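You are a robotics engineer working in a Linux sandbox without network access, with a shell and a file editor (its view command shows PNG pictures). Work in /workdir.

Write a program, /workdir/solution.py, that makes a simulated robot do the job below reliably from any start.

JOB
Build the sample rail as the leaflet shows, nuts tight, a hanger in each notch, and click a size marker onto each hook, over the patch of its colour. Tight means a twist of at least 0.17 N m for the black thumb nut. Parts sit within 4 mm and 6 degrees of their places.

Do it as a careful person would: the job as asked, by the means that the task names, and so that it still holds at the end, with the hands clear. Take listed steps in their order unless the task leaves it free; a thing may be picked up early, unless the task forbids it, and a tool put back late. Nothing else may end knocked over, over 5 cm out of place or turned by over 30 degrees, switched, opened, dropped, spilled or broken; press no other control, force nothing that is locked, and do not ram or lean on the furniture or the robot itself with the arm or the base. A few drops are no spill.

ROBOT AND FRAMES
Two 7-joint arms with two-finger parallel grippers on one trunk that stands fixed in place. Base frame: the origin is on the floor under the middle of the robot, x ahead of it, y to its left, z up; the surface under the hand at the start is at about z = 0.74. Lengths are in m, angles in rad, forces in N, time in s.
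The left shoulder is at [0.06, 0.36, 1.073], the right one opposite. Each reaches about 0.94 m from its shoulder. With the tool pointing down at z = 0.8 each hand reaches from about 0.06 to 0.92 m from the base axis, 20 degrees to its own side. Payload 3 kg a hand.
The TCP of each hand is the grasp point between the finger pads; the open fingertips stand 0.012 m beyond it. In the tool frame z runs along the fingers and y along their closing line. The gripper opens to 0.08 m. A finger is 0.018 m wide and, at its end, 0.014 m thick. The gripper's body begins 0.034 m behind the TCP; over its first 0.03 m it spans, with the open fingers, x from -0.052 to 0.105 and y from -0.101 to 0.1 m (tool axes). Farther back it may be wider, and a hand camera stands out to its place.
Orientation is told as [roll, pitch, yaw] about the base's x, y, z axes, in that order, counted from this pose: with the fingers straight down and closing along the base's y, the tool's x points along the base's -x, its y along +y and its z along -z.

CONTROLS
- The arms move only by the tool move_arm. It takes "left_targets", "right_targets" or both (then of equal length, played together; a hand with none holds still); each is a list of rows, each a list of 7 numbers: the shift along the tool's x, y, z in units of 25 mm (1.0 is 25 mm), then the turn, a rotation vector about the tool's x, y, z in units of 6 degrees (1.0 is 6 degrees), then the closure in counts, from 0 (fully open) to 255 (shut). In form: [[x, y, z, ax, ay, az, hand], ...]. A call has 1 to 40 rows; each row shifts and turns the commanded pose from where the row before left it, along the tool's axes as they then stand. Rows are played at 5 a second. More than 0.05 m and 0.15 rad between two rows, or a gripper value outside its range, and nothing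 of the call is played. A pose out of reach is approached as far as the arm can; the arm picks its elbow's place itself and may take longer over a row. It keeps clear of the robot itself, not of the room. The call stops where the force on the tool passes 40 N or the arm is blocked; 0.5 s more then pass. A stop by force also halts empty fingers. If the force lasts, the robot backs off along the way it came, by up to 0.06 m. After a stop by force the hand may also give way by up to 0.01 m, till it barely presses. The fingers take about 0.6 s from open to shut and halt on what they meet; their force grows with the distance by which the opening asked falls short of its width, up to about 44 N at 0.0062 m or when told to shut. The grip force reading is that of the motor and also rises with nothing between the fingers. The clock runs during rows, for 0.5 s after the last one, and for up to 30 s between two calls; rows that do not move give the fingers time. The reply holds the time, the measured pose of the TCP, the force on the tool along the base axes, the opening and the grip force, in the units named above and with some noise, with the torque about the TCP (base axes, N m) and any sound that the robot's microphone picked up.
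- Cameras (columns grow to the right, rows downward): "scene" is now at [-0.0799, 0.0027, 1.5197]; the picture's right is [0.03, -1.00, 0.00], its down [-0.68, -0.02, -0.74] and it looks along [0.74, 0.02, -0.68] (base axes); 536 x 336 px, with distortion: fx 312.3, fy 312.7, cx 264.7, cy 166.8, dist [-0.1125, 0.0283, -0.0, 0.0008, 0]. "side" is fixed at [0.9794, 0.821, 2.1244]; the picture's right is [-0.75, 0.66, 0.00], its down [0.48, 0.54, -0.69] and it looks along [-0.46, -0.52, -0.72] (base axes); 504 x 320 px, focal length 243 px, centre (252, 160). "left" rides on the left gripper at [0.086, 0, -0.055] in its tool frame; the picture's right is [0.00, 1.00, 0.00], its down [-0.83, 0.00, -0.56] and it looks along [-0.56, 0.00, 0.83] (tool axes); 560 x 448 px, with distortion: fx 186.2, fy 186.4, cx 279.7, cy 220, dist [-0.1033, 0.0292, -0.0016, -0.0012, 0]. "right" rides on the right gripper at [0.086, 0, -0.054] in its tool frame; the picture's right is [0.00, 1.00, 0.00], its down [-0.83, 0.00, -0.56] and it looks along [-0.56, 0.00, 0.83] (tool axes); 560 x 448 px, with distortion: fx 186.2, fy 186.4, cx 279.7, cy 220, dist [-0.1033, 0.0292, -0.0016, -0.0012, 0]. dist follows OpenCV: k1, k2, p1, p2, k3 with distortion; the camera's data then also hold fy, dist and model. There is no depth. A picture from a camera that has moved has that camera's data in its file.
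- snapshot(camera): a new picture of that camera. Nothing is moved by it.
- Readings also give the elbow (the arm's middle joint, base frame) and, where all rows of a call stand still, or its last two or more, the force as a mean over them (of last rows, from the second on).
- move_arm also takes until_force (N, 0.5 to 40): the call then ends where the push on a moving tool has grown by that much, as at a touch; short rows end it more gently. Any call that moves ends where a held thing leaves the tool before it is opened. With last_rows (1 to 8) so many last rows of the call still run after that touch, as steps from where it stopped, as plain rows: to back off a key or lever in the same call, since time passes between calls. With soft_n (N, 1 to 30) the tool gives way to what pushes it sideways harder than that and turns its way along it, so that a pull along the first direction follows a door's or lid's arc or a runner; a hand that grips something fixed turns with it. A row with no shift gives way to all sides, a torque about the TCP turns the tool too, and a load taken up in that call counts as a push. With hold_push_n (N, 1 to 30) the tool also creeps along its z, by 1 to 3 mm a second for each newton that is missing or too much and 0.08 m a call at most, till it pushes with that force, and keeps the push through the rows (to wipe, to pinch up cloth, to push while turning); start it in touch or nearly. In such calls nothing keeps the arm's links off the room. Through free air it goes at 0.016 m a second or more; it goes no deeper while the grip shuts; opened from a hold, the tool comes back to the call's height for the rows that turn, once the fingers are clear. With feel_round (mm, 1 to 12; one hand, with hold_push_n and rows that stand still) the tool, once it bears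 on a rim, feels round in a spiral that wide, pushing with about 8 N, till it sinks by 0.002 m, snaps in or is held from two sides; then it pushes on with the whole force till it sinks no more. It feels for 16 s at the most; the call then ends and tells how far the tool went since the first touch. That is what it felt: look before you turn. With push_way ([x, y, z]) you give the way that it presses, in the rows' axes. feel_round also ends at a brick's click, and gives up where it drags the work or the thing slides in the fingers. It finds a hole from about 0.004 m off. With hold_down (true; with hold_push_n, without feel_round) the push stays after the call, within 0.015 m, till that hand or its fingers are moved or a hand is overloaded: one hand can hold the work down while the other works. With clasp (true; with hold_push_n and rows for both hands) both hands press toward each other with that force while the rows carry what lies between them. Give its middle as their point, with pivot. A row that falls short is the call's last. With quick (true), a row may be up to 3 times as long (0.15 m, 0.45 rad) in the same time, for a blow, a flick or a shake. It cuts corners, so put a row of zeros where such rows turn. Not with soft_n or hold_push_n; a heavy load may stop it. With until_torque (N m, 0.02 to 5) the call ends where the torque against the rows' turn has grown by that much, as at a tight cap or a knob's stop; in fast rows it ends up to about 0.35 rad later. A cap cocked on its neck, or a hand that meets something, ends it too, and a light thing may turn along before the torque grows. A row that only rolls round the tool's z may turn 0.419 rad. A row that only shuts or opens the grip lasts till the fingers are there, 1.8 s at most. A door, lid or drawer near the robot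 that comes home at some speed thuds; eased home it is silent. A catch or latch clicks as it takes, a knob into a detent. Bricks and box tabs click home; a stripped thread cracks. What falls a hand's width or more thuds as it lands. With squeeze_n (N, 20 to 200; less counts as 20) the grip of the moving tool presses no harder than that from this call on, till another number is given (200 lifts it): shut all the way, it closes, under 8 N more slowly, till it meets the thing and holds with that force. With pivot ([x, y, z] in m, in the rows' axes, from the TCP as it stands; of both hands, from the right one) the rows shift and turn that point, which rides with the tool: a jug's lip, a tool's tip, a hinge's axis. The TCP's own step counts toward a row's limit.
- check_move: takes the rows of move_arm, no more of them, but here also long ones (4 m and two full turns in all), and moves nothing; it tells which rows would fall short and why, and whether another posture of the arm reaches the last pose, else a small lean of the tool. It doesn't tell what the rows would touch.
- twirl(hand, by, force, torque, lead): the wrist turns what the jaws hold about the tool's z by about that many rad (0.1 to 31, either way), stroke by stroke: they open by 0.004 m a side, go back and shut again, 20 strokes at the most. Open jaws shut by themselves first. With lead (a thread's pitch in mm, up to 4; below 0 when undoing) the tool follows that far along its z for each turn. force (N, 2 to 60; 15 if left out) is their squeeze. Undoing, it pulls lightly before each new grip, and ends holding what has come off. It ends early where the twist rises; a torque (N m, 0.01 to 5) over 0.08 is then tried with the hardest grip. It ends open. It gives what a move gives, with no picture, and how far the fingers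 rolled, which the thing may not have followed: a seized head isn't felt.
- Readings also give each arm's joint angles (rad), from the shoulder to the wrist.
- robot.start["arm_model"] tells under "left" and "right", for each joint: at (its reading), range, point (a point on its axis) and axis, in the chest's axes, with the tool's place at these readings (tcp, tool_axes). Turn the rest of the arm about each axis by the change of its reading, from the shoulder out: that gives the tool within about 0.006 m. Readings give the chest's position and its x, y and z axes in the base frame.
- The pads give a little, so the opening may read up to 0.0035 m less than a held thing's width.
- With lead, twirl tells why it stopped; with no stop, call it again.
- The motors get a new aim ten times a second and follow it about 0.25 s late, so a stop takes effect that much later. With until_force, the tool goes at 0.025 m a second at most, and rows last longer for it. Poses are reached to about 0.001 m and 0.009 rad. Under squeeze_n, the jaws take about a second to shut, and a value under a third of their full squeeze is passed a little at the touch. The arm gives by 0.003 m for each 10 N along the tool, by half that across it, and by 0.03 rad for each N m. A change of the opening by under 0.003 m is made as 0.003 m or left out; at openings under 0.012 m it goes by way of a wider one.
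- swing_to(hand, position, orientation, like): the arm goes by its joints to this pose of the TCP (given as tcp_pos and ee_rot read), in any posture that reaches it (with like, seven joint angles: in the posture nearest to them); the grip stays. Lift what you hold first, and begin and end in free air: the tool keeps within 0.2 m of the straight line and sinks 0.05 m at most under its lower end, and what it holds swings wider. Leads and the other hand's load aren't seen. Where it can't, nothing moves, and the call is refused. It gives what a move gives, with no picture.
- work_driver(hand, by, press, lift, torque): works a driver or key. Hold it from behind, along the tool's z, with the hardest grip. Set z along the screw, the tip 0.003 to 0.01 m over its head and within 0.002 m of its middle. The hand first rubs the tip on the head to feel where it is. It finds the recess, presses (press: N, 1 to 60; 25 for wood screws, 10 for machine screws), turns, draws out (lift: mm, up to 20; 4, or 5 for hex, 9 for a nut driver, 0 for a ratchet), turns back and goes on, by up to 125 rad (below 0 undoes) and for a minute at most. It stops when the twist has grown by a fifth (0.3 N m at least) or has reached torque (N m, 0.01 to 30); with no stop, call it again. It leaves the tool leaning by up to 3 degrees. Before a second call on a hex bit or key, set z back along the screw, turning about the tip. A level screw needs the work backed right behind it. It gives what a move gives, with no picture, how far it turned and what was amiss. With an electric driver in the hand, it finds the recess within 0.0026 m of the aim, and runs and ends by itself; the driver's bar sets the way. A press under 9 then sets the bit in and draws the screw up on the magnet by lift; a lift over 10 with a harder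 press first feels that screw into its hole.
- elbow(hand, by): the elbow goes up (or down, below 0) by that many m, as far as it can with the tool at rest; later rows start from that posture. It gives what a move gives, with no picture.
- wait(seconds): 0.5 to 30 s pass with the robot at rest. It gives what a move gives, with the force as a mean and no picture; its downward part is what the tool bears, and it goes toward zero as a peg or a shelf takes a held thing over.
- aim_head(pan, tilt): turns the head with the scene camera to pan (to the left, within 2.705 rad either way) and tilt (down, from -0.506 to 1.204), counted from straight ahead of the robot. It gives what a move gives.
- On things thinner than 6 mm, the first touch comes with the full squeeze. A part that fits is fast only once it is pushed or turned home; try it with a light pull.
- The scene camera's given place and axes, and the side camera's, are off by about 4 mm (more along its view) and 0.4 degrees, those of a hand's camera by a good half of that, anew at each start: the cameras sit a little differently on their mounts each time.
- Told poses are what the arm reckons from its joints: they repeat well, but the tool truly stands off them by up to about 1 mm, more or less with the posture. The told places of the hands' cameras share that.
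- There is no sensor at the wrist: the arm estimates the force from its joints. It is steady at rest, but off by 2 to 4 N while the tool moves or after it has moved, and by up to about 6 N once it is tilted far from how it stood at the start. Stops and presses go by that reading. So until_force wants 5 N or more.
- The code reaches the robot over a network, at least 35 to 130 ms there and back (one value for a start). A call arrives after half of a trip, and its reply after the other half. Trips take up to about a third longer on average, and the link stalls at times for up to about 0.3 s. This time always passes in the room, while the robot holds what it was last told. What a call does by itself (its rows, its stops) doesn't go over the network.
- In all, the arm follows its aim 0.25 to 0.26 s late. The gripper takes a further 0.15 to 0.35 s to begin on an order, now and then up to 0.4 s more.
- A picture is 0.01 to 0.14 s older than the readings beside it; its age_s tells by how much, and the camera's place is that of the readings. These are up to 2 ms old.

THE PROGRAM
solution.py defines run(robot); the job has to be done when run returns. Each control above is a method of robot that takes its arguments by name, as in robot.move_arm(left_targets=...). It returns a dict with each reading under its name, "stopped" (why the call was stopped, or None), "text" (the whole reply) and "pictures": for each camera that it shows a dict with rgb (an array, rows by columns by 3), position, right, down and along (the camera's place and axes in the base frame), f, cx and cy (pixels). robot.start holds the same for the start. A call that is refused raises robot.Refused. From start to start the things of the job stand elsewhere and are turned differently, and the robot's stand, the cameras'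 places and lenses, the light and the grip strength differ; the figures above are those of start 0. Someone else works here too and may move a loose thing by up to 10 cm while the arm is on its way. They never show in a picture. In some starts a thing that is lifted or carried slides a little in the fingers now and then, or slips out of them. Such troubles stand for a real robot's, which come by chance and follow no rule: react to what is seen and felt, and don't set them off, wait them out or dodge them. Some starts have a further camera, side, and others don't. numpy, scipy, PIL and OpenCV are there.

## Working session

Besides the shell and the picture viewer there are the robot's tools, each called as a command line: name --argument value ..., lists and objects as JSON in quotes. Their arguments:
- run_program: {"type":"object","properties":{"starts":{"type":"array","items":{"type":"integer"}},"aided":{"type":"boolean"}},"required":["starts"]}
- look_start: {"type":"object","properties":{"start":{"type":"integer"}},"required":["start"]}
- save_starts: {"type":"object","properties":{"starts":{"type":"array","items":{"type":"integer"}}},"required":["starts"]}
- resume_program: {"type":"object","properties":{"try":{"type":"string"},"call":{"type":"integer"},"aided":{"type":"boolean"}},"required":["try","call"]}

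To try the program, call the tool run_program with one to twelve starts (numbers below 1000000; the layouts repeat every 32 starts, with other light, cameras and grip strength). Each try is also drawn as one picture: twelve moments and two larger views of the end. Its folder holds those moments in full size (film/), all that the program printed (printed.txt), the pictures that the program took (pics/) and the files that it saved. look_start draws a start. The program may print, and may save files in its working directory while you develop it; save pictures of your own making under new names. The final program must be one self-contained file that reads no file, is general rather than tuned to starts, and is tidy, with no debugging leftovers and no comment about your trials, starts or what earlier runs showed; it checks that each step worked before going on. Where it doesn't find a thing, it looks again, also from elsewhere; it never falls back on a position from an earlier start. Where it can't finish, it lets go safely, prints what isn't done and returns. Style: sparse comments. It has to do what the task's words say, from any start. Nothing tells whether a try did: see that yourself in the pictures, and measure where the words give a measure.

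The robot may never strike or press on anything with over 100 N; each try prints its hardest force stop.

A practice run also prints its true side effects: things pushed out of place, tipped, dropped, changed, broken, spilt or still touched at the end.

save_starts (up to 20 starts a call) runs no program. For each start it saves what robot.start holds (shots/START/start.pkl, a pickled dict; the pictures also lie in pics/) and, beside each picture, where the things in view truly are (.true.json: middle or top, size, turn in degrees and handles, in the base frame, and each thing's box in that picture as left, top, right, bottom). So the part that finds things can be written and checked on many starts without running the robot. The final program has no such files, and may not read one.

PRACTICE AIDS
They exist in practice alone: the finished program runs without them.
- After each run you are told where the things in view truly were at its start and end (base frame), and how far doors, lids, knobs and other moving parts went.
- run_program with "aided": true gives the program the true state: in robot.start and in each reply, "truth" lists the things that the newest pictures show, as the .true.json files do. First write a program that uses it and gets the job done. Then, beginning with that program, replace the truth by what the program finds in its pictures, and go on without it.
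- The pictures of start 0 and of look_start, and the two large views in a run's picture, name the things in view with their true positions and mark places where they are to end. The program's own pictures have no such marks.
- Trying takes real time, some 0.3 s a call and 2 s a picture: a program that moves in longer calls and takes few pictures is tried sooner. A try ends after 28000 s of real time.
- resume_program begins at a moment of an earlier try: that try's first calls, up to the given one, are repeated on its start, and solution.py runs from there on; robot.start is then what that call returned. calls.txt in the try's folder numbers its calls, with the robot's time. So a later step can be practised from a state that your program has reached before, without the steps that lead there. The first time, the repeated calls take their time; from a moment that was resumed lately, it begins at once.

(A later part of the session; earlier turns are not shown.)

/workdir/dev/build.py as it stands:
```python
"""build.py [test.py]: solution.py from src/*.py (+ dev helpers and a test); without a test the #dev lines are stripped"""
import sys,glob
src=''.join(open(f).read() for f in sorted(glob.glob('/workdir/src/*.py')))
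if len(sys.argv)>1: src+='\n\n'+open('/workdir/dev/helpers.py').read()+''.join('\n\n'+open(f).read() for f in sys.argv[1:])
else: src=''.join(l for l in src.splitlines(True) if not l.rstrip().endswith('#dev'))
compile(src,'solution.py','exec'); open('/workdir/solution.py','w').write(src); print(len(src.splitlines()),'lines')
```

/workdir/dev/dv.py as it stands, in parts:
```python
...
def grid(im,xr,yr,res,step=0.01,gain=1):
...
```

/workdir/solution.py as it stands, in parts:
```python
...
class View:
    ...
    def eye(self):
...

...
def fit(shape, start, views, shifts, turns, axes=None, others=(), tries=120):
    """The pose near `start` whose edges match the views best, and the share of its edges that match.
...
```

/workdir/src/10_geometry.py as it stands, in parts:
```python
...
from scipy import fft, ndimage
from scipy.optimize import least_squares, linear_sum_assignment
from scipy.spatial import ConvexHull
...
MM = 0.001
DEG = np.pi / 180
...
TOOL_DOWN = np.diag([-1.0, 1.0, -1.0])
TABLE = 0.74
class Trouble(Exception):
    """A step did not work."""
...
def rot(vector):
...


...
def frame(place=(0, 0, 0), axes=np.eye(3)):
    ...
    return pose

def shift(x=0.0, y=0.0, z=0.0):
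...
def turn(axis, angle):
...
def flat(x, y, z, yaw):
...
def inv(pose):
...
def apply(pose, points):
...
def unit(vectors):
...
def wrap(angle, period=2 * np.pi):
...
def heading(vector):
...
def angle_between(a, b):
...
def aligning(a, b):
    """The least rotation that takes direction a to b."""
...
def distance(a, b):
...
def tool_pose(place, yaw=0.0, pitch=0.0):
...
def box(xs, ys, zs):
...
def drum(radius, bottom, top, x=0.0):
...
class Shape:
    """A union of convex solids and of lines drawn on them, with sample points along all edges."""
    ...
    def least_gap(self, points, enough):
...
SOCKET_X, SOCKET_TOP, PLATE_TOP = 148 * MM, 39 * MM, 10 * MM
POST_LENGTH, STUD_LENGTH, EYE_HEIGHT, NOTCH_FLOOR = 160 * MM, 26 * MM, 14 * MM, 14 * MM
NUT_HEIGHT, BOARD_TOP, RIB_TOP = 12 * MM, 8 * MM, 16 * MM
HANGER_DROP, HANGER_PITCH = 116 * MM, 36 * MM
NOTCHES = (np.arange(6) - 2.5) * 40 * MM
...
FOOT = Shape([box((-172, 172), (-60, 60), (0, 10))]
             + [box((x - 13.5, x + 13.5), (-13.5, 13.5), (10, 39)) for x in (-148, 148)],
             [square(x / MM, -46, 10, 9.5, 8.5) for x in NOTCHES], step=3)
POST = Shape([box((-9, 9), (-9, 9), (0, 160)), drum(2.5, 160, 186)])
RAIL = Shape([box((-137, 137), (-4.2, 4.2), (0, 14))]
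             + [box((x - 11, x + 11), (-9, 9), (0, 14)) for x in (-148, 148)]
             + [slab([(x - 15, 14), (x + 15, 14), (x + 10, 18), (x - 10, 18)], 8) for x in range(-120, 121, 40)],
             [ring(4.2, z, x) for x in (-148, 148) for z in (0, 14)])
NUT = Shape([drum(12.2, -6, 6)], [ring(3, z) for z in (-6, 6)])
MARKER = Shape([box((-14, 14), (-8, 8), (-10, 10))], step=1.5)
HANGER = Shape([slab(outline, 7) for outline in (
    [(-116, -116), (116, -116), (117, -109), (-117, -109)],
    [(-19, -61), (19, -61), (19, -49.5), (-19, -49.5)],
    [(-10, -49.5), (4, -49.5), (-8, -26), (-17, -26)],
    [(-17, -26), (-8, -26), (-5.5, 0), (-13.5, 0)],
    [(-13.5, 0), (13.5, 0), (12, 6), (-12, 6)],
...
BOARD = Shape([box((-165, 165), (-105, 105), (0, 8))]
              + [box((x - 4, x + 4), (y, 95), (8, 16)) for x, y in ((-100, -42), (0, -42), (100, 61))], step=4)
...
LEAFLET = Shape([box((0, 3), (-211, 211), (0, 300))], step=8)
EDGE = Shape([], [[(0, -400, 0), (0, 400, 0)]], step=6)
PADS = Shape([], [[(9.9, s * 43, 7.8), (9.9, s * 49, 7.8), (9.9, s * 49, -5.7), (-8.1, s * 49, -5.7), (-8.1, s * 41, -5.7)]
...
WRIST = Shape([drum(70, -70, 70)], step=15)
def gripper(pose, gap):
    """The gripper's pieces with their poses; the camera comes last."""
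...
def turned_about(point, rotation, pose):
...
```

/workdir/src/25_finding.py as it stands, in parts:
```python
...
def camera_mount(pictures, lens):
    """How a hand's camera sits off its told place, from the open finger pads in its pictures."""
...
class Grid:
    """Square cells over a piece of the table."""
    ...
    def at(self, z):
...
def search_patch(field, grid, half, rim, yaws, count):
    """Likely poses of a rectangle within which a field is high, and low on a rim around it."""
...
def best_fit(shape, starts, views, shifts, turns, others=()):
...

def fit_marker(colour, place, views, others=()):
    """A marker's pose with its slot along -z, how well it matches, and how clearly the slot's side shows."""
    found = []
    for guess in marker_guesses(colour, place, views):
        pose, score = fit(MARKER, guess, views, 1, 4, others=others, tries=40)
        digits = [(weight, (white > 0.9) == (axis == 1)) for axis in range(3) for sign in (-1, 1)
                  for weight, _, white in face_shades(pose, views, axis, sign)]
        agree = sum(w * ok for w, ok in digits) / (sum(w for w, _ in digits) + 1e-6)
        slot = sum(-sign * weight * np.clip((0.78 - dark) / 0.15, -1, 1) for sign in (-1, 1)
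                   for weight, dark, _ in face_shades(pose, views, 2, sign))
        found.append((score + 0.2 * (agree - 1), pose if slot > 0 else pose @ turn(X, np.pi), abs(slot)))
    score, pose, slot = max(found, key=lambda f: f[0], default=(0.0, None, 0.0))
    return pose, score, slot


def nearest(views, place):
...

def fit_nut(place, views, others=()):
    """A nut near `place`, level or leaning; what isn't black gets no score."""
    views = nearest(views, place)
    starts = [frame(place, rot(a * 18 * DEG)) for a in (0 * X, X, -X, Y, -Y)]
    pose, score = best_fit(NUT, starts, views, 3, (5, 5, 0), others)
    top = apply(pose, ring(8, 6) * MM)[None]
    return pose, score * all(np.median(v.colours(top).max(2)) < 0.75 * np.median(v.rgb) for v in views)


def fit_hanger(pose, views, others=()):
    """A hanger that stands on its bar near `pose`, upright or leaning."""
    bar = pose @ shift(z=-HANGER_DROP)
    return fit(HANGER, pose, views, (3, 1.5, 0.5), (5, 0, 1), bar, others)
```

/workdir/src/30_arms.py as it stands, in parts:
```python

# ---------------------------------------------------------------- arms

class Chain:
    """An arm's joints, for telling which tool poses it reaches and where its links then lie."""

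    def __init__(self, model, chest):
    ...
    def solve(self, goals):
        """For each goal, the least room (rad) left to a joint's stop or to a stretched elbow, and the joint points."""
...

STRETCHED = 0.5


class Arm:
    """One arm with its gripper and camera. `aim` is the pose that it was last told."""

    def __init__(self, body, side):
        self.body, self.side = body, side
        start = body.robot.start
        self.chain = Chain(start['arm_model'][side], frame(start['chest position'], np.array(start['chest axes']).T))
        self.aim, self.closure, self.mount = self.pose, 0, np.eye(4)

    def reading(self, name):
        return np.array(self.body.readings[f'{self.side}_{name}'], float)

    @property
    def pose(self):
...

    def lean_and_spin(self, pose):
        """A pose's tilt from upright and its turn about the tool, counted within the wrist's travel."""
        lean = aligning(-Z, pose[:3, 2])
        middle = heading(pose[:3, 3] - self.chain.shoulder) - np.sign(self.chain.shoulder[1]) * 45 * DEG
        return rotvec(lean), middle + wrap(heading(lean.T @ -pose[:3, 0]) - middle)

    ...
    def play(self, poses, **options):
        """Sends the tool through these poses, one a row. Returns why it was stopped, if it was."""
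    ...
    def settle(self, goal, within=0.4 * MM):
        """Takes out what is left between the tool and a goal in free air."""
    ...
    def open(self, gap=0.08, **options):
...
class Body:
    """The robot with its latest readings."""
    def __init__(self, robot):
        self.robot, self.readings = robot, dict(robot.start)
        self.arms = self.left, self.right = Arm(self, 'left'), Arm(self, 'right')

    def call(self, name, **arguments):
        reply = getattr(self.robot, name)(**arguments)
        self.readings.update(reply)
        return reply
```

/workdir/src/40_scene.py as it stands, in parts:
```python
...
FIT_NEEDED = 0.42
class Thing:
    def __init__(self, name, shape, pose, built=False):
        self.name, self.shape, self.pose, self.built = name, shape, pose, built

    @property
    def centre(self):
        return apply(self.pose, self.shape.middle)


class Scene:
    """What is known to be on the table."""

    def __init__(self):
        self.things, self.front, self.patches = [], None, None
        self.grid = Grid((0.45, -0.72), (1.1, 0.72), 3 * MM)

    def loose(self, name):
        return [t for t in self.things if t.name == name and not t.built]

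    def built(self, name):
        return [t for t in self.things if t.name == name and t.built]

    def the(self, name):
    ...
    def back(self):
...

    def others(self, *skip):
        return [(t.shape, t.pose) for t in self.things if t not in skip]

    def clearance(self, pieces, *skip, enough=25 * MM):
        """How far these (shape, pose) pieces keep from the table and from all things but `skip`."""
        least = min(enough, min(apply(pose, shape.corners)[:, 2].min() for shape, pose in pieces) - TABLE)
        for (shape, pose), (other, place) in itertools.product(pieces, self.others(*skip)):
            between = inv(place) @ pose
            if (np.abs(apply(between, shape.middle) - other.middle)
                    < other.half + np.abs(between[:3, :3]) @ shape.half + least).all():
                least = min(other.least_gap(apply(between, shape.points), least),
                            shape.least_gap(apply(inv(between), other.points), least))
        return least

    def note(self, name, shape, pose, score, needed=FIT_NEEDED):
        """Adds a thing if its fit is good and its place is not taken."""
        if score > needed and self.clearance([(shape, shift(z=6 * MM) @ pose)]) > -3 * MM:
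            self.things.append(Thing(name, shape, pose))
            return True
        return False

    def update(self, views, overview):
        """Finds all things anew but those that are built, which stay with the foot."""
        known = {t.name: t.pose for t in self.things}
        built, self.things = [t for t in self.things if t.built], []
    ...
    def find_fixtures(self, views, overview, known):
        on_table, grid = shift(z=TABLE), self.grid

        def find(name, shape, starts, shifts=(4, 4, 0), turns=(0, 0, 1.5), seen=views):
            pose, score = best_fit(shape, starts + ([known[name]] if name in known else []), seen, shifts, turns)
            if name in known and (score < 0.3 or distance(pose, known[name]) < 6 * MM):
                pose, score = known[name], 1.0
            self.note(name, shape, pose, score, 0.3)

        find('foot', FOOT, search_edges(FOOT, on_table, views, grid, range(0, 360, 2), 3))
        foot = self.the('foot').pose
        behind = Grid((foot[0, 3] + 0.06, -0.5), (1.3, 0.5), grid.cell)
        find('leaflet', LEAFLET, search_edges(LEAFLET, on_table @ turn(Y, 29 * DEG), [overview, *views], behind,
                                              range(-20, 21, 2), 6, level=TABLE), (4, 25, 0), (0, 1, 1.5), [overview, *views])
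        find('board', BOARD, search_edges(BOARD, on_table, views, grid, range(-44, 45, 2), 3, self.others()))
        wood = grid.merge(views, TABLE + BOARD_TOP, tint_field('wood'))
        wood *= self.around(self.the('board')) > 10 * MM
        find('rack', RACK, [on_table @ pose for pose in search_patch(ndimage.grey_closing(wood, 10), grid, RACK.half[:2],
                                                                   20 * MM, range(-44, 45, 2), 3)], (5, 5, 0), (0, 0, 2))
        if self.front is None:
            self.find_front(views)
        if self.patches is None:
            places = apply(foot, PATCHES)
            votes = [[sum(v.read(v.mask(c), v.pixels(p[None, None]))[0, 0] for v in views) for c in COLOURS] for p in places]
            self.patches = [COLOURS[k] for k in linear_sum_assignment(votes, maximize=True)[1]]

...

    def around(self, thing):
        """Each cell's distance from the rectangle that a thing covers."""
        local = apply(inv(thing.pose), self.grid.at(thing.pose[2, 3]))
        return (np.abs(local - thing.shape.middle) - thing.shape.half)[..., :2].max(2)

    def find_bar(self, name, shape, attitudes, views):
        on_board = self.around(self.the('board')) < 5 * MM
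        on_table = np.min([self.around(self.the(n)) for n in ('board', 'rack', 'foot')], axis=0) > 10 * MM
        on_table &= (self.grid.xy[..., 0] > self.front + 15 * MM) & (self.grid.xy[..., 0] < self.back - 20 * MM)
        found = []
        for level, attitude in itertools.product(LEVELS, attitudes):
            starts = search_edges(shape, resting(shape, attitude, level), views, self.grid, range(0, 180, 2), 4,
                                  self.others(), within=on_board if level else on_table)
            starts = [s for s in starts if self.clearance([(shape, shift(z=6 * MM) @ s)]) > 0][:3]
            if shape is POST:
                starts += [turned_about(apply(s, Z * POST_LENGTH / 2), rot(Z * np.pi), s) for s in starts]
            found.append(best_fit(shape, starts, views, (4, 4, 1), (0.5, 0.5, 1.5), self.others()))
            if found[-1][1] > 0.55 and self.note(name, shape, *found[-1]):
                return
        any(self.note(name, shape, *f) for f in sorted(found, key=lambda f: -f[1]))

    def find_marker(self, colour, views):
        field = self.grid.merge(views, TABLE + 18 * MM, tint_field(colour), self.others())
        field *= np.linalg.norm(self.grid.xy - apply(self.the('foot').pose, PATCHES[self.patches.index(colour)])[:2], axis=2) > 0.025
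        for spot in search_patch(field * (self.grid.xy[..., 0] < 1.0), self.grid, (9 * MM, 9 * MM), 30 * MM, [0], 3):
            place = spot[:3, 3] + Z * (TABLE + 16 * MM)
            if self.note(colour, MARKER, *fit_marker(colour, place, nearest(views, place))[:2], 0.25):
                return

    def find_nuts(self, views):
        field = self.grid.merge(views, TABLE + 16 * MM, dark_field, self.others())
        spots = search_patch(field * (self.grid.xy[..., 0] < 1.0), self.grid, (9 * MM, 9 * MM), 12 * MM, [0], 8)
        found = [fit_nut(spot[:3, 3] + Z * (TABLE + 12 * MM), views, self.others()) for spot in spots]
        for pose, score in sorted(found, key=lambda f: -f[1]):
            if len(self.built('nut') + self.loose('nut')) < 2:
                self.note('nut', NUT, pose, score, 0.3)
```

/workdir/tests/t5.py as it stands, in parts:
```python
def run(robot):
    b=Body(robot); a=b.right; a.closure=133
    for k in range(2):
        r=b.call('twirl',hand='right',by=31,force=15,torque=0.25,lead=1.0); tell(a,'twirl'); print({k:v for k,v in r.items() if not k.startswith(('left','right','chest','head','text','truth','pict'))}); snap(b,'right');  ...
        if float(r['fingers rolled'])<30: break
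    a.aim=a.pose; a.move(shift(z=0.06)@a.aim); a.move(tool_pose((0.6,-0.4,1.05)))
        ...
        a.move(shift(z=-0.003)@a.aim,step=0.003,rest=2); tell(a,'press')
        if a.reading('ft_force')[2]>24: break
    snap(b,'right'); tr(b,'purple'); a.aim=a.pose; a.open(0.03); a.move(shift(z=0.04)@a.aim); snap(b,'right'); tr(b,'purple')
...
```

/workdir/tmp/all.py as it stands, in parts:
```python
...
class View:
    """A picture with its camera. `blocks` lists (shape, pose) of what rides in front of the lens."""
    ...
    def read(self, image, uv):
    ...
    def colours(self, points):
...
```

```bash
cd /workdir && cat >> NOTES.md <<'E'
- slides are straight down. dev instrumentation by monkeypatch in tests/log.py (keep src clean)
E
python - <<'E'
s=open('src/10_geometry.py').read()
s=s.replace("from scipy.optimize import least_squares, linear_sum_assignment","from scipy.optimize import linear_sum_assignment")
s=s.replace("EDGE = Shape(","CLUTTER = Shape([box((-20, 200), (215, 700), (0, 100))], step=10)\nEDGE = Shape(")
open('src/10_geometry.py','w').write(s)

s=open('src/25_finding.py').read()
old=s[s.index("def fit_nut("):s.index("def fit_hanger(")]
new='''def fit_nut(place, views, others=()):
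    """A nut near `place`, level or leaning; what isn't black gets no score."""
    starts = [frame(place, rot(a * 18 * DEG)) for a in (0 * X, X, -X, Y, -Y)]
    pose, score = best_fit(NUT, starts, views, 4.5, (6, 6, 0), others)
    top = apply(pose, ring(8, 6) * MM)[None]
    return pose, score * all(np.median(v.colours(top).max(2)) < 0.75 * np.median(v.rgb) for v in views)


'''
s=s.replace(old,new)
s=s.replace("def fit_marker(colour, place, views, others=()):","def fit_marker(colour, place, views, others=()):")
open('src/25_finding.py','w').write(s)

s=open('src/30_arms.py').read()
s=s.replace("\n\nSTRETCHED = 0.5\n","")
s=s.replace("# ---------------------------------------------------------------- arms\n","# ---------------------------------------------------------------- arms\n\nSTRETCHED = 0.5\n\n")
s=s.replace('''    """One arm with its gripper and camera. `aim` is the pose that it was last told."""
''','''    """One arm with its gripper and camera.

    `aim` is the pose that it was last told, `hold` the pose of the held thing in the tool's frame.
    """
''')
s=s.replace('''        self.aim, self.closure, self.mount = self.pose, 0, np.eye(4)
''','''        self.aim, self.closure, self.grip, self.hold = self.pose, 0, None, None
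        picture = start['pictures'][side]
        self.lens = inv(self.pose) @ View(picture).told
        self.mount = camera_mount([picture], self.lens)
''')
s=s.replace('''    def lean_and_spin(''','''    @property
    def held(self):
        return self.grip and self.grip.thing

    def pieces(self, pose):
        return gripper(pose, self.gap) + ([(self.held.shape, pose @ self.hold)] if self.held else [])

    def range_to(self, point):
        return np.linalg.norm((point - self.chain.shoulder)[:2])

    def look(self):
        view = View(self.body.snapshot(self.side), self.mount)
        view.tool = view.told @ inv(self.lens)
        view.blocks = gripper(view.tool, self.gap)[:-1]
        return view

    def lean_and_spin(''')
s=s.replace('''        self.arms = self.left, self.right = Arm(self, 'left'), Arm(self, 'right')
''','''        self.arms = [Arm(self, 'left'), Arm(self, 'right')]
        self.heard = ''
''')
old=s[s.index("    def call(self, name"):]
new='''    def call(self, name, **arguments):
        try:
            reply = getattr(self.robot, name)(**arguments)
        except self.robot.Refused as refusal:
            raise Trouble(f'{name} was refused: {refusal}') from refusal
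        self.readings.update(reply)
        self.heard += ''.join(line for line in reply['text'].splitlines() if line.startswith('heard'))
        return reply

    def snapshot(self, camera):
        return self.call('snapshot', camera=camera)['pictures'][camera]

    def nearer_arm(self, point):
        return min(self.arms, key=lambda arm: arm.range_to(point))
'''
s=s.replace(old,new)
open('src/30_arms.py','w').write(s)

s=open('src/40_scene.py').read()
old=s[s.index("    def clearance("):s.index("    def note(")]
new='''    def clearance(self, pieces, *skip, enough=25 * MM):
        """How far these (shape, pose) pieces keep from the table and from all things but `skip`."""
        others = self.others(*skip)
        own, theirs = bounds(pieces), bounds(others)
        least = min(enough, own[:, 0, 2].min() - TABLE)
        apart = np.maximum(own[:, None, 0] - theirs[:, 1], theirs[:, 0] - own[:, None, 1]).max(2)
        for i, j in np.argwhere(apart < least):
            (shape, pose), (other, place) = pieces[i], others[j]
            between = inv(place) @ pose
            least = min(other.least_gap(apply(between, shape.points), least),
                        shape.least_gap(apply(inv(between), other.points), least))
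        return least

    def support(self, point):
        """The height above the table of what lies under a point."""
        for name, level in (('board', BOARD_TOP), ('rack', BOARD_TOP), ('foot', PLATE_TOP)):
            if self.the(name).away(point) < 0:
                return level
        return 0.0

'''
s=s.replace(old,new)
old=s[s.index("    def around("):s.index("    def find_bar(")]
s=s.replace(old,"")
s=s.replace('''        return apply(self.pose, self.shape.middle)
''','''        return apply(self.pose, self.shape.middle)

    def away(self, points):
        """How far points lie outside the rectangle that the thing covers."""
        return (np.abs(apply(inv(self.pose), points) - self.shape.middle) - self.shape.half)[..., :2].max(-1)


def bounds(pieces):
    corners = [apply(pose, shape.corners) for shape, pose in pieces]
    return np.reshape([(c.min(0), c.max(0)) for c in corners], (-1, 2, 3))
''')
s=s.replace("self.around(self.the('board')) > 10 * MM","self.the('board').away(grid.at(TABLE)) > 10 * MM")
old=s[s.index("        on_board = "):s.index("        found = []\n        for level")]
new='''        cells = self.grid.at(TABLE)
        on_board = self.the('board').away(cells) < 5 * MM
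        on_table = self.surface & (np.min([self.the(n).away(cells) for n in ('board', 'rack', 'foot')], axis=0) > 10 * MM)
'''
s=s.replace(old,new)
old=s[s.index("    @property\n    def back"):s.index("    def others(")]
new='''    @property
    def surface(self):
        """The cells between the table's front edge and the things at its back."""
        cells = self.grid.at(TABLE)
        behind = (cells[..., 0] > self.the('leaflet').pose[0, 3] - 20 * MM) & (cells[..., 1] > self.the('leaflet').pose[1, 3] - 0.22)
        return (cells[..., 0] > self.front + 8 * MM) & ~behind

'''
s=s.replace(old,new)
s=s.replace("search_patch(field * (self.grid.xy[..., 0] < 1.0),","search_patch(field * self.surface,")
s=s.replace("        found = [fit_nut(spot[:3, 3] + Z * (TABLE + 12 * MM), views, self.others()) for spot in spots]\n",
"        places = [spot[:3, 3] + Z * (TABLE + 12 * MM) for spot in spots]\n        found = [fit_nut(place, nearest(views, place), self.others()) for place in places]\n")
s=s.replace("        find('board', BOARD,","        self.things.append(Thing('clutter', CLUTTER, frame(self.the('leaflet').pose[:3, 3])))\n        find('board', BOARD,")
s+='''
    def refit(self, thing, views):
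        """Measures a thing anew near its known pose. Returns how well it matches."""
        others = self.others(thing)
        if thing.name in COLOURS and not thing.built:
            pose, score, thing.certainty = fit_marker(thing.name, thing.centre, views, others)
        elif thing.name == 'nut' and not thing.built:
            pose, score = fit_nut(thing.centre, views, others)
        else:
            return self.refine(thing, views, 2)
        if score > 0.3:
            thing.pose = pose
            return self.refine(thing, views)
        return score

    def refine(self, thing, views, slack=1.0):
        """Corrects a thing's pose within the freedom that its seat leaves it. Returns how well it matches."""
        start, axes, shifts, turns = thing.pose, None, (1.5, 1.5, 1), (1, 1, 1)
        if thing.name == 'foot':
            shifts, turns = (2, 2, 0), (0, 0, 1)
        elif thing.name == 'hanger' and thing.built:
            axes, shifts, turns = start, (1, 1, 0.7), (1, 1, 2)
        elif thing.name == 'hanger':
            axes, shifts, turns = start @ shift(z=-HANGER_DROP), (1.5, 0.7, 0.2), (2.5, 0, 0.5)
        elif thing.name == 'post' and thing.built:
            axes, shifts, turns = start, (0.7, 0.7, 0.5), (0.5, 0.5, 1.5)
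        elif thing.name == 'rail' and thing.built:
            axes, shifts, turns = start, (1, 1, 0.5), (0.5, 0.1, 0.3)
        elif thing.shape in (NUT, MARKER):
            turns = (3, 3, 3 * (thing.shape is MARKER))
        level = None if thing.built or axes is not None else self.levelled(thing)
        if level is not None:
            start, shifts, turns = level, (*shifts[:2], 0), (0, 0, turns[2])
        pose, score = fit(thing.shape, start, views, np.multiply(shifts, slack), np.multiply(turns, slack), axes,
                          self.others(thing), tries=60)
        if score > 0.3:
            thing.pose = pose
        return score

    def levelled(self, thing):
        """The pose in which a thing lies flat on its support, if it nearly does."""
        axes = np.r_[thing.pose[:3, :3].T, -thing.pose[:3, :3].T]
        up = axes[axes[:, 2].argmax()]
        pose = turned_about(thing.centre, aligning(up, Z), thing.pose)
        under = bounds([(thing.shape, pose)])[0, 0, 2] - TABLE
        level = self.support(thing.centre) * (thing.name != 'foot')
        if thing.shape in (POST, RAIL) and level and under > (level + RIB_TOP) / 2:
            level = RIB_TOP
        if angle_between(up, Z) * thing.shape.radius < 2.2 * MM + 0.02 * thing.shape.radius and abs(under - level) < 3 * MM:
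            return shift(z=level - under) @ pose
        return None
'''
s=s.replace("        self.name, self.shape, self.pose, self.built = name, shape, pose, built\n","        self.name, self.shape, self.pose, self.built = name, shape, pose, built\n        self.certainty = 1.0\n")
open('src/40_scene.py','w').write(s)
E
cat > src/50_handling.py <<'E'


# ---------------------------------------------------------------- handling

PARK = (0.45, 0.5, 1.08)
SURVEYS = (((0.68, 0.38, 1.03), (0.66, 0.12, 1.02), (0.66, -0.08, 1.0), (0.69, -0.36, 1.0)),
           ((0.62, 0.28, 1.06), (0.56, 0.05, 1.0), (0.56, -0.2, 0.99), (0.76, -0.28, 0.99), (0.66, -0.48, 0.99)))
HOVER = 45 * MM
TOUCH = 10


class Grip:
    """A way to take a thing: the pads shut along `axis` on `point`, with the fingertips `depth` below it."""

    def __init__(self, thing, point, axis, width, depth, tilt, cost=0.0):
        self.thing, self.point, self.axis, self.width, self.depth = thing, point, axis, width, depth
        self.tilt, self.cost = tilt * DEG, cost
        self.opening = max(width + 9 * MM, 20 * MM)

    @property
    def pose(self):
        across = self.thing.pose[:3, :3] @ self.axis
        slope = np.clip(across[2], -10 * DEG, 10 * DEG)
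        rise = 12 * MM * np.cos(self.tilt) + 10 * MM * abs(np.sin(self.tilt)) - self.depth
        axes = rot(Z * (heading(across) - 90 * DEG)) @ rot(X * slope) @ rot(Y * self.tilt) @ TOOL_DOWN
        return frame(apply(self.thing.pose, self.point) + Z * rise, axes)

    def hold(self, tool):
        """The thing's pose in the tool's frame once the pads have shut on it."""
        hold = inv(tool) @ self.thing.pose
        point = apply(hold, self.point)
        return shift(y=-point[1]) @ turned_about(point, aligning(hold[:3, :3] @ self.axis, Y), hold)


class Worker:
    """Moves, looks, takes and sets down."""

    def __init__(self, robot):
        self.body, self.scene = Body(robot), Scene()

    def awkwardness(self, arm, poses):
        """A cost for each tool pose, endless where the arm or its wrist has no room."""
        costs = []
        for pose, room, joints in zip(poses, *arm.chain.solve(poses)):
            wrist = [(WRIST, frame(joints[5], pose[:3, :3]))]
            free = room > 0.04 and self.scene.clearance(wrist, arm.held) > 5 * MM
            twist = wrap(arm.lean_and_spin(pose)[1] - heading(pose[:3, 3] - arm.chain.shoulder))
            costs.append(max(0.0, 1 - room / 0.35) ** 2 + 0.15 * twist ** 2 if free else np.inf)
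        return np.array(costs)

    def raised(self, arm, pose, height):
        """A pose lifted to a height, and drawn toward the shoulder as far as the reach demands."""
        if pose[2, 3] >= height:
            return pose
        inward = unit((arm.chain.shoulder - pose[:3, 3]) * (1, 1, 0))
        poses = [frame(inward * d + Z * (height - pose[2, 3])) @ pose for d in np.arange(0, 0.15, 0.015)]
        return poses[np.argmax(arm.chain.solve(poses)[0] > 0.04)]

    def route(self, arm, goal):
        """The lowest way up, across and down on which the gripper and its load keep clear."""
        def room(pose):
            return self.scene.clearance(arm.pieces(pose), arm.held)

        def clear(start, end, needed):
            return all(room(p) > needed for p in arm.way(start, end, 15 * MM, 0.1))

        leaving, arriving = (min(room(p), 15 * MM) - 2 * MM for p in (arm.aim, goal))
        for height in np.r_[0, np.arange(min(arm.aim[2, 3], goal[2, 3]) + 0.03, 1.2, 0.04)]:
            up, over = self.raised(arm, arm.aim, height), self.raised(arm, goal, height)
            across = 15 * MM if height else max(min(leaving, arriving), 8 * MM)
            if clear(up, over, across) and clear(arm.aim, up, leaving) and clear(over, goal, arriving):
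                return [p for p in (up, over) if p is not arm.aim and p is not goal] + [goal]
        raise Trouble('there is no clear way for the arm')

    def park(self, arm):
        place = np.multiply(PARK, (1, np.sign(arm.chain.shoulder[1]), 1))
        if np.linalg.norm(arm.aim[:3, 3] - place) > 0.02:
            self.move(arm, *self.route(arm, tool_pose(place)))

    def move(self, arm, *goals, **options):
        stopped = arm.move(*goals, **options)
        if stopped and (stopped != 'out of reach' or distance(arm.pose, goals[-1]) > 10 * MM):
            raise Trouble(f'the {arm.side} arm was stopped: {stopped}')

    def travel(self, arm, goal):
        for other in self.body.arms:
            if other is not arm:
                self.park(other)
        self.move(arm, *self.route(arm, goal), rest=2)

    def survey(self, needed):
        """Finds everything on the table; looks again from elsewhere while something that is needed is missing."""
        views = []
        for places in SURVEYS:
            for place in places:
                arm = self.body.nearer_arm(place)
                self.travel(arm, tool_pose(place))
                views.append(arm.look())
            self.park(arm)
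            try:
                self.scene.update(views, View(self.body.snapshot('scene')))
            except Trouble:
                if places is SURVEYS[-1]:
                    raise
                continue
            if all(len(self.scene.loose(name)) >= needed.count(name) for name in needed):
                return

    def look_at(self, arm, point, turned, back=55 * MM):
        """A view of a point, with the camera swung by `turned` degrees off the line from the shoulder."""
        ahead = heading(point - arm.chain.shoulder)
        options = list(itertools.product((0, -20, 20, -40, 40), (0, 15, 30), (0, 35, 70)))
        poses = [frame(point, rot(Z * ahead) @ rot(Y * -lean * DEG)) @ tool_pose(Z * (back + more * MM), (turned + swing) * DEG)
                 for swing, lean, more in options]
        costs = self.awkwardness(arm, poses) + np.abs(options) @ (0.04, 0.02, 0.02)
        for k in np.argsort(costs):
            if costs[k] < np.inf and self.scene.clearance(arm.pieces(poses[k])) > 15 * MM:
                self.travel(arm, poses[k])
                return arm.look()
        raise Trouble('a place is out of sight')

    def inspect(self, arm, thing, point=None, back=55 * MM):
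        """Measures a thing from two sides, and the loose things next to it. Returns the views."""
        point = thing.centre if point is None else point
        if arm.gap < 0.05:
            arm.open()
        views = [self.look_at(arm, point, turned, back) for turned in (35, -35)]
        score = self.scene.refit(thing, views)
        if score > 0.3 and thing.certainty < 0.5:
            top = thing.pose[:3, 2]
            turned = wrap(heading(top) - heading(point - arm.chain.shoulder), np.pi) / DEG
            views.append(self.look_at(arm, thing.centre, turned, 40 * MM))
            score = self.scene.refit(thing, views)
        if score < FIT_NEEDED:
            raise Trouble(f'the {thing.name} is not where it was')
        for other in self.scene.things:
            if other.shape in (NUT, MARKER) and not other.built and 0 < np.linalg.norm(other.centre - thing.centre) < 0.06:
                self.scene.refit(other, views)
        return views

    def tightness(self, pieces_at, *skip):
        """A cost for how near the gripper comes to things at these poses, endless where it touches."""
        room = min(self.scene.clearance(pieces, *skip, enough=8 * MM) for pieces in pieces_at)
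        return ((8 * MM - room) / (4 * MM)) ** 2 if room > -0.5 * MM else np.inf

    def choose(self, arm, grips, goals):
        """The grip and the goal of the thing that cost the least together, of those that can be done."""
        def cost_at(grip, pose):
            return self.tightness([gripper(pose @ shift(z=-back), grip.opening) for back in (0, 0.012, 0.026, HOVER)], grip.thing)

        best = (np.inf, None, None)
        costs = self.awkwardness(arm, [g.pose for g in grips]) + [g.cost for g in grips]
        for k in np.argsort(costs):
            grip, cost = grips[k], costs[k]
            if cost >= best[0]:
                break
            cost += cost_at(grip, grip.pose)
            hold = grip.hold(grip.pose)
            options = [(extra, goal) for extra, goal in goals(grip) if cost + extra < best[0]]
            if not options:
                continue
            tools = [goal @ inv(hold) for _, goal in options]
            totals = cost + self.awkwardness(arm, tools) + [extra for extra, _ in options]
            for j in np.argsort(totals):
                if totals[j] < best[0]:
                    best = min(best, (totals[j] + cost_at(grip, tools[j]), grip, options[j][1]), key=lambda b: b[0])
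        if best[1] is None:
            raise Trouble(f'no grip on the {grips[0].thing.name} will do')
        return best[1:]

    def grasp(self, arm, grip, views=()):
        """Looks once more from just above, then shuts the fingers on the thing."""
        thing = grip.thing
        arm.open(grip.opening)
        self.travel(arm, grip.pose @ shift(z=-HOVER))
        view = arm.look()
        self.scene.refine(thing, [*views, view], 1 if views else 2)
        if fit(thing.shape, thing.pose, [view], 0.5, 0.2, others=self.scene.others(thing), tries=4)[1] < 0.3:
            raise Trouble(f'the {thing.name} is not where it was')
        self.move(arm, grip.pose @ shift(z=-0.7 * HOVER), step=15 * MM)
        if arm.move(grip.pose, step=5 * MM, until_force=TOUCH):
            if distance(arm.pose, grip.pose) > 3 * MM:
                raise Trouble(f'something is in the way to the {thing.name}')
            arm.move(shift(z=1 * MM) @ arm.pose)
        tool = arm.pose
        arm.open(0, squeeze_n=200)
        if not -3.5 * MM < arm.gap - grip.width < 2.5 * MM:
            arm.open(grip.opening)
            raise Trouble(f'the {thing.name} is not between the pads')
        arm.grip, arm.hold = grip, grip.hold(tool)

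    def take(self, arm, grip, views=()):
        self.grasp(arm, grip, views)
        self.move(arm, self.raised(arm, arm.aim, arm.aim[2, 3] + 25 * MM), step=12 * MM)

    def check_hold(self, arm):
        """Measures how the held thing sits in the fingers. Returns the view."""
        thing = arm.held
        if arm.gap < max(arm.grip.width - 6 * MM, 1 * MM):
            raise Trouble(f'the {thing.name} slipped out')
        view = arm.look()
        shifts, turns = (1, 0.2, 2.5), (0.2, 1.5 if thing.shape in (POST, RAIL, HANGER) else 4, 0.2)
        pose, score = fit(thing.shape, view.tool @ arm.hold, [view], shifts, turns, view.tool)
        if score > 0.3:
            arm.hold = inv(view.tool) @ pose
        view.blocks.append((thing.shape, view.tool @ arm.hold))
        return view

    def bring(self, arm, pose):
        """Takes the held thing exactly to a pose near by."""
        self.move(arm, pose @ inv(arm.hold), step=15 * MM)
        arm.settle(pose @ inv(arm.hold))

    def lower(self, arm, goal, entry):
        """Lowers the held thing into a seat that it meets `entry` above its goal. Tells whether it went in."""
        def left():
            return (arm.pose @ arm.hold)[2, 3] - goal[2, 3]

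        def sink():
            arm.move(shift(z=-left() - 3 * MM) @ arm.aim, step=min(entry / 4, 4 * MM), until_force=8)
            arm.aim = arm.pose
            return left() < min(entry / 2, 4 * MM)

        self.bring(arm, shift(z=entry + 3 * MM) @ goal)
        if sink():
            return True
        arm.play([arm.aim] * 2, hold_push_n=10, feel_round=4, push_way=list(-arm.aim[2, :3]))
        arm.aim = arm.pose
        return sink()

    def release(self, arm, back=HOVER):
        arm.held.pose = arm.pose @ arm.hold
        opening, arm.grip = arm.grip.opening, None
        arm.open(opening)
        self.move(arm, arm.aim @ shift(z=-back), step=20 * MM)

    def set_down(self, arm, goal):
        self.travel(arm, shift(z=30 * MM) @ goal @ inv(arm.hold))
        self.check_hold(arm)
        self.move(arm, shift(z=12 * MM) @ goal @ inv(arm.hold), step=15 * MM)
        if arm.move(goal @ inv(arm.hold), step=3 * MM, until_force=7):
            arm.move(shift(z=1 * MM) @ arm.pose)
        self.release(arm)

    def recover(self):
        """Leaves both hands empty and clear: what they still hold goes back where it lay."""
        for arm in self.body.arms:
            arm.aim = arm.pose
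            if arm.held and arm.gap < 1 * MM:
                self.scene.things.remove(arm.held)
                arm.grip = None
            elif arm.held and arm.held.name == 'foot':
                self.release(arm)
            elif arm.held:
                self.set_down(arm, arm.held.pose)
            self.park(arm)
            arm.open()
E
cat > src/60_foot.py <<'E'


# ---------------------------------------------------------------- walking the foot into reach

HEEL = FOOT.half[0]
SWEEPS = [(end, way * 6 * MM * drive, way * 3.5 * DEG * (not drive)) for end in (-1, 1) for drive in (0, 1) for way in (-1, 1)]


def walked(place, spin, end, drive, angle):
    """The foot's middle and direction (complex numbers) once one end has pushed it or swung it about the other."""
    turned = spin * np.exp(1j * angle)
    return place + drive * spin + end * HEEL * (turned - spin), turned


class Floorplan:
    """Where the foot may go, and how well each place suits the building."""

    def __init__(self, scene, arms):
        self.front, self.grid = scene.front, Grid((0.3, -0.8), (1.3, 0.8), 3 * MM)
        self.left, self.right = (arm.chain.shoulder[:2] @ [1, 1j] for arm in arms)
        points = np.concatenate([apply(pose, shape.points) for shape, pose in scene.others(scene.the('foot'))])
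        self.low_room, self.high_room = (self.room(points[chosen]) for chosen in (points[:, 2] < 0.8, points[:, 2] > 0.79))
        palms = [apply(t.pose, np.outer(np.linspace(-0.1, 0.1, 30), Y)) for t in scene.loose('hanger') + scene.loose('rail')]
        self.pick_room = self.room(np.concatenate(palms or [np.zeros((1, 3))]))
        rim = FOOT.points[FOOT.points[:, 2] < 1 * MM][:, :2] @ [1, 1j]
        self.rim = np.r_[rim[::8], FOOT.corners[FOOT.corners[:, 2] == 0][:, :2] @ [1, 1j]]

    def cells(self, places):
        return tuple(np.clip(((part - low) / self.grid.cell + 0.5).astype(int), 0, size - 1)
                     for part, low, size in zip((places.real, places.imag), self.grid.low, self.grid.shape))

    def room(self, points):
        free = np.ones(self.grid.shape, bool)
        free[self.cells(points[:, :2] @ [1, 1j])] = False
        return np.float32(ndimage.distance_transform_edt(free) * self.grid.cell)

    def margin(self, place, spin):
        return np.min([self.low_room[self.cells(place + spin * point)] for point in self.rim], axis=0)

    def flaws(self, place, spin):
        """The foot is to stand across, its patches toward the robot, with every notch in reach of both arms."""
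        excess = [np.abs(place - spin * NOTCHES[-1] - self.right) - 0.765, np.abs(place + spin * NOTCHES[-1] - self.left) - 0.765,
                  np.abs(place - spin * SOCKET_X - self.right) - 0.81, self.front + 0.065 - place.real,
                  *(0.06 - self.pick_room[self.cells(place + end * spin * SOCKET_X)] for end in (-1, 1))]
        return (np.maximum(excess, 0) ** 2).sum(0) / (15 * MM) ** 2 + (np.angle(spin * 1j) / (14 * DEG)) ** 2

    def allowed(self, place, spin, end):
        socket, heel = place + end * SOCKET_X * spin, place - end * HEEL * spin
        return ((np.minimum(np.abs(socket - self.left), np.abs(socket - self.right)) < 0.8)
                & (self.high_room[self.cells(socket)] > 0.12) & (place.real > self.front + 0.05)
                & (heel.real - FOOT.half[1] * np.abs(spin.imag) > self.front + 8 * MM))

    def plan(self, pose):
        """The moves (end, drive, angle) to the place that is best for its number of moves, and that place's flaws."""
        place, spin = np.array([pose[:2, 3] @ [1, 1j]]), np.array([pose[:2, 0] @ [1, 1j]])
        paths, seen, counts = [[]], np.zeros(0, complex), np.arange(27)
        best = (self.flaws(place, spin)[0], [])
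        for depth in range(1, 15):
            if depth >= best[0] + len(best[1]) or not paths:
                break
            found = []
            for k, (end, drive, angle) in enumerate(SWEEPS):
                p, s = walked(place[:, None], spin[:, None], end, drive * counts, angle * counts)
                margin = self.margin(p, s)
                free = self.allowed(p, s, end) & (margin >= np.minimum(margin[:, :1], 13 * MM))
                parent, count = np.nonzero(np.cumprod(free, axis=1))
                found.append((p[parent, count], s[parent, count], parent, count, np.full(len(count), k)))
            p, s, parent, count, sweep = (np.concatenate(part) for part in zip(*found))
            flaws = self.flaws(p, s)
            order = np.argsort(flaws)
            keys = (np.round(p / (15 * MM)) + 1000 * np.round(np.angle(s) / (7 * DEG)))[order]
            first = np.sort(np.unique(keys, return_index=True)[1])
            first = first[~np.isin(keys[first], seen) | (first == 0)][:1200]
            seen, kept = np.r_[seen, keys[first]], order[first]
            place, spin = p[kept], s[kept]
            paths = [paths[parent[i]] + [np.multiply(SWEEPS[sweep[i]], (1, count[i], count[i]))] for i in kept]
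            if paths and flaws[kept[0]] + depth < best[0] + len(best[1]):
                best = (flaws[kept[0]], paths[0])
        return best[1], best[0]


def foot_way(pose, end, drive, angle):
    """The foot's poses along a move."""
    shares = np.linspace(0, 1, 2 + int(abs(drive) / (15 * MM) + abs(angle) / (3 * DEG)))
    return [pose @ shift(x=share * drive - end * HEEL) @ turn(Z, share * angle) @ shift(x=end * HEEL) for share in shares]
E
cat > src/70_job.py <<'E'


# ---------------------------------------------------------------- the job

ENDS = (-1, 1)
POST_SEAT, NUT_ENTRY, MARKER_SEAT = 9 * MM, 6 * MM, 16 * MM


def spun(pose, count, cost=0.0):
    return [(cost, pose @ turn(Z, k * 2 * np.pi / count)) for k in range(count)]


def bar_grips(thing, points, faces, depth, tilts):
    """Grips across a bar; `points` pairs places with their costs, `faces` axes with the widths along them."""
    return [Grip(thing, point, sign * axis, width, depth, tilt, cost + extra)
            for axis, width in faces if abs(thing.pose[2, :3] @ axis) < 0.6
            for sign in ENDS for point, cost in points for tilt, extra in tilts]


class Job(Worker):
    def __init__(self, robot):
        super().__init__(robot)
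        self.done, self.placed = set(), {}

    def steps(self):
        """Each step's name, the part that it takes, and its work."""
        yield 'the foot in reach', 'foot', self.place_foot, ()
        for end, side in zip(ENDS, ('first', 'second')):
            yield f'the {side} post', 'post', self.set_post, (end,)
        yield 'the rail', 'rail', self.lay_rail, ()
        for end, side in zip(ENDS, ('first', 'second')):
            yield f'the {side} nut', 'nut', self.set_nut, (end,)
            yield f'tightening the {side} nut', None, self.tighten, (end,)
        for notch in range(6):
            yield f'hanger {notch + 1}', 'hanger', self.hang, (notch,)
        for colour in COLOURS:
            yield f'the {colour} marker', colour, self.mark, (colour,)

    def needed(self):
        return [part for name, part, _, _ in self.steps() if part and name not in self.done]

    def perform(self, name, work, arguments):
        for tries_left in reversed(range(5)):
            try:
                if not self.scene.things or tries_left < 4:
                    self.recover()
                    self.survey(self.needed())
                work(*arguments)
                self.done.add(name)
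                return
            except Trouble as trouble:
                print(f'{name}: {trouble}')
                if not tries_left:
                    raise

    def build(self):
        for name, _, work, arguments in self.steps():
            if name not in self.done:
                self.perform(name, work, arguments)

    def fetch(self, name, near):
        """The loose part of that name that lies nearest to a point, and the arm to take it."""
        things = self.scene.loose(name)
        if not things:
            raise Trouble(f'no {name} is to be seen')
        thing = min(things, key=lambda t: np.linalg.norm(t.centre - near))
        return thing, self.body.nearer_arm(thing.centre)

    def accept(self, key, thing, seat, views, within):
        """Counts a part as built if the views show it in its seat."""
        thing.pose, thing.built = seat, True
        score = self.scene.refine(thing, views, 2)
        if score < 0.35 or np.abs(thing.centre - apply(seat, thing.shape.middle)).max() > within:
            thing.built = False
            raise Trouble(f'the {thing.name} does not sit in its place')
        self.placed[key] = thing

    def place_foot(self):
        foot = self.scene.the('foot')
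        floorplan = Floorplan(self.scene, self.body.arms)
        for _ in range(20):
            moves, _ = floorplan.plan(foot.pose)
            if not moves:
                return
            self.walk(foot, *moves[0])
        raise Trouble('the foot does not come into place')

    def walk(self, foot, end, drive, angle):
        """Lifts one end of the foot a little by its socket and moves it."""
        socket = np.array([end * SOCKET_X, 0, SOCKET_TOP])
        grips = bar_grips(foot, [(socket, 0)], [(X, 27 * MM), (Y, 27 * MM)], 23 * MM, [(t, abs(t) / 30) for t in (0, -15, 15, -28, 28)])
        for share in (1, 0.6, 0.3):
            way, options = foot_way(foot.pose, end, share * drive, share * angle), []
            for arm, grip in itertools.product(self.body.arms, grips):
                tools = [pose @ inv(foot.pose) @ grip.pose for pose in (*way[::4], way[-1])]
                if np.abs(np.diff([arm.lean_and_spin(tool)[1] for tool in tools])).max() < 1:
                    cost = grip.cost + self.awkwardness(arm, tools).max()
                    if cost < np.inf:
                        options.append((cost + self.tightness([gripper(t, 0.045) for t in tools], foot), arm, grip))
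            cost, arm, grip = min(options, key=lambda option: option[0], default=(np.inf, None, None))
            if cost < np.inf:
                break
        else:
            raise Trouble('no grip on the foot will do')
        grip.opening = 0.045
        self.grasp(arm, grip)
        tools = [pose @ inv(foot.pose) @ arm.aim for pose in foot_way(foot.pose, end, share * drive, share * angle)]
        stopped = arm.play([shift(z=4 * MM) @ tools[0], *(shift(z=8 * MM) @ tool for tool in tools)])
        arm.move(shift(z=-8 * MM) @ arm.aim, step=4 * MM)
        arm.hold = inv(arm.pose) @ flat(*(arm.pose @ arm.hold)[:2, 3], TABLE, heading((arm.pose @ arm.hold)[:3, 0]))
        self.release(arm)
        view = self.look_at(arm, apply(foot.pose, socket / 3), 0, 0.12)
        if stopped or self.scene.refine(foot, [view], 3) < 0.3:
            raise Trouble('the foot did not follow')

    def set_post(self, end):
        foot, socket = self.scene.the('foot'), np.array([end * SOCKET_X, 0, SOCKET_TOP])
        post, arm = self.fetch('post', foot.centre)
        self.inspect(arm, foot, apply(foot.pose, socket))
        seat = foot.pose @ shift(end * SOCKET_X, 0, POST_SEAT)
        views = self.inspect(arm, post, apply(post.pose, Z * 0.11), 0.08)
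        grips = bar_grips(post, [(Z * 0.146, 0), (Z * 0.12, 1), (Z * 0.095, 2)], [(X, 18 * MM), (Y, 18 * MM)], 8 * MM,
                          [(t, abs(abs(t) - 10) / 15) for t in range(-30, 31, 10)])
        grip, goal = self.choose(arm, grips, lambda grip: spun(seat, 4))
        self.take(arm, grip, views)
        depth = SOCKET_TOP - POST_SEAT
        for _ in range(2):
            self.travel(arm, shift(z=depth + 25 * MM) @ goal @ inv(arm.hold))
            self.check_hold(arm)
            if self.lower(arm, goal, depth):
                break
        else:
            raise Trouble('the post does not enter its socket')
        self.release(arm, 60 * MM)
        self.accept(('post', end), post, seat, [arm.look()], 4 * MM)

    def stud(self, end):
        return apply(self.placed['post', end].pose, Z * (POST_LENGTH + STUD_LENGTH))

    def lay_rail(self):
        rail, arm = self.fetch('rail', self.scene.the('foot').centre)
        for end in ENDS:
            self.inspect(arm, self.placed['post', end], self.stud(end), 45 * MM)
        first, second = map(self.stud, ENDS)
        seat = flat(*(first + second)[:2] / 2, TABLE + POST_SEAT + POST_LENGTH, heading(second - first))
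        views = self.inspect(arm, rail, back=0.1)
        points = [(np.array([x * MM, 0, 7 * MM]), abs(x) / 30) for x in (0, -20, 20, -40, 40)]
        depth = 2 * MM if abs(rail.pose[2, 1]) > 0.7 else 4 * MM
        grips = bar_grips(rail, points, [(Y, 8.4 * MM)], depth, [(t, abs(t) / 20) for t in range(-30, 31, 10)])
        points = [(np.array([x * MM, 0, 9 * MM]), abs(x) / 30) for x in (0, -40, 40)]
        grips += bar_grips(rail, points, [(Z, 18 * MM)], 4 * MM, [(t, abs(t) / 20) for t in range(-30, 31, 10)])
        grip, goal = self.choose(arm, grips, lambda grip: spun(seat, 2))
        self.take(arm, grip, views)
        for _ in range(2):
            self.travel(arm, shift(z=STUD_LENGTH + 20 * MM) @ goal @ inv(arm.hold))
            self.check_hold(arm)
            if self.lower(arm, goal, STUD_LENGTH):
                break
        else:
            raise Trouble('the rail does not go onto the studs')
        self.release(arm, 70 * MM)
        self.accept('rail', rail, seat, [arm.look()], 4 * MM)

    def set_nut(self, end):
        nut, arm = self.fetch('nut', self.stud(end))
        self.inspect(arm, self.placed['post', end], self.stud(end), 45 * MM)
        seat = frame(self.stud(end) + Z * (NUT_HEIGHT / 2 - NUT_ENTRY))
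        views = self.inspect(arm, nut)
        axes = [rot(Z * angle * DEG) @ X for angle in range(0, 360, 15)]
        grips = [Grip(nut, np.zeros(3), axis, 24 * MM, 4.5 * MM, tilt, abs(tilt) / 25 + 30 * (nut.pose[2, :3] @ axis) ** 2)
                 for axis in axes for tilt in (0, -15, 15, -30, 30, -42, 42)]
        grip, goal = self.choose(arm, grips, lambda grip: spun(seat, 12))
        self.take(arm, grip, views)
        for _ in range(2):
            self.travel(arm, shift(z=NUT_ENTRY + 15 * MM) @ goal @ inv(arm.hold))
            self.check_hold(arm)
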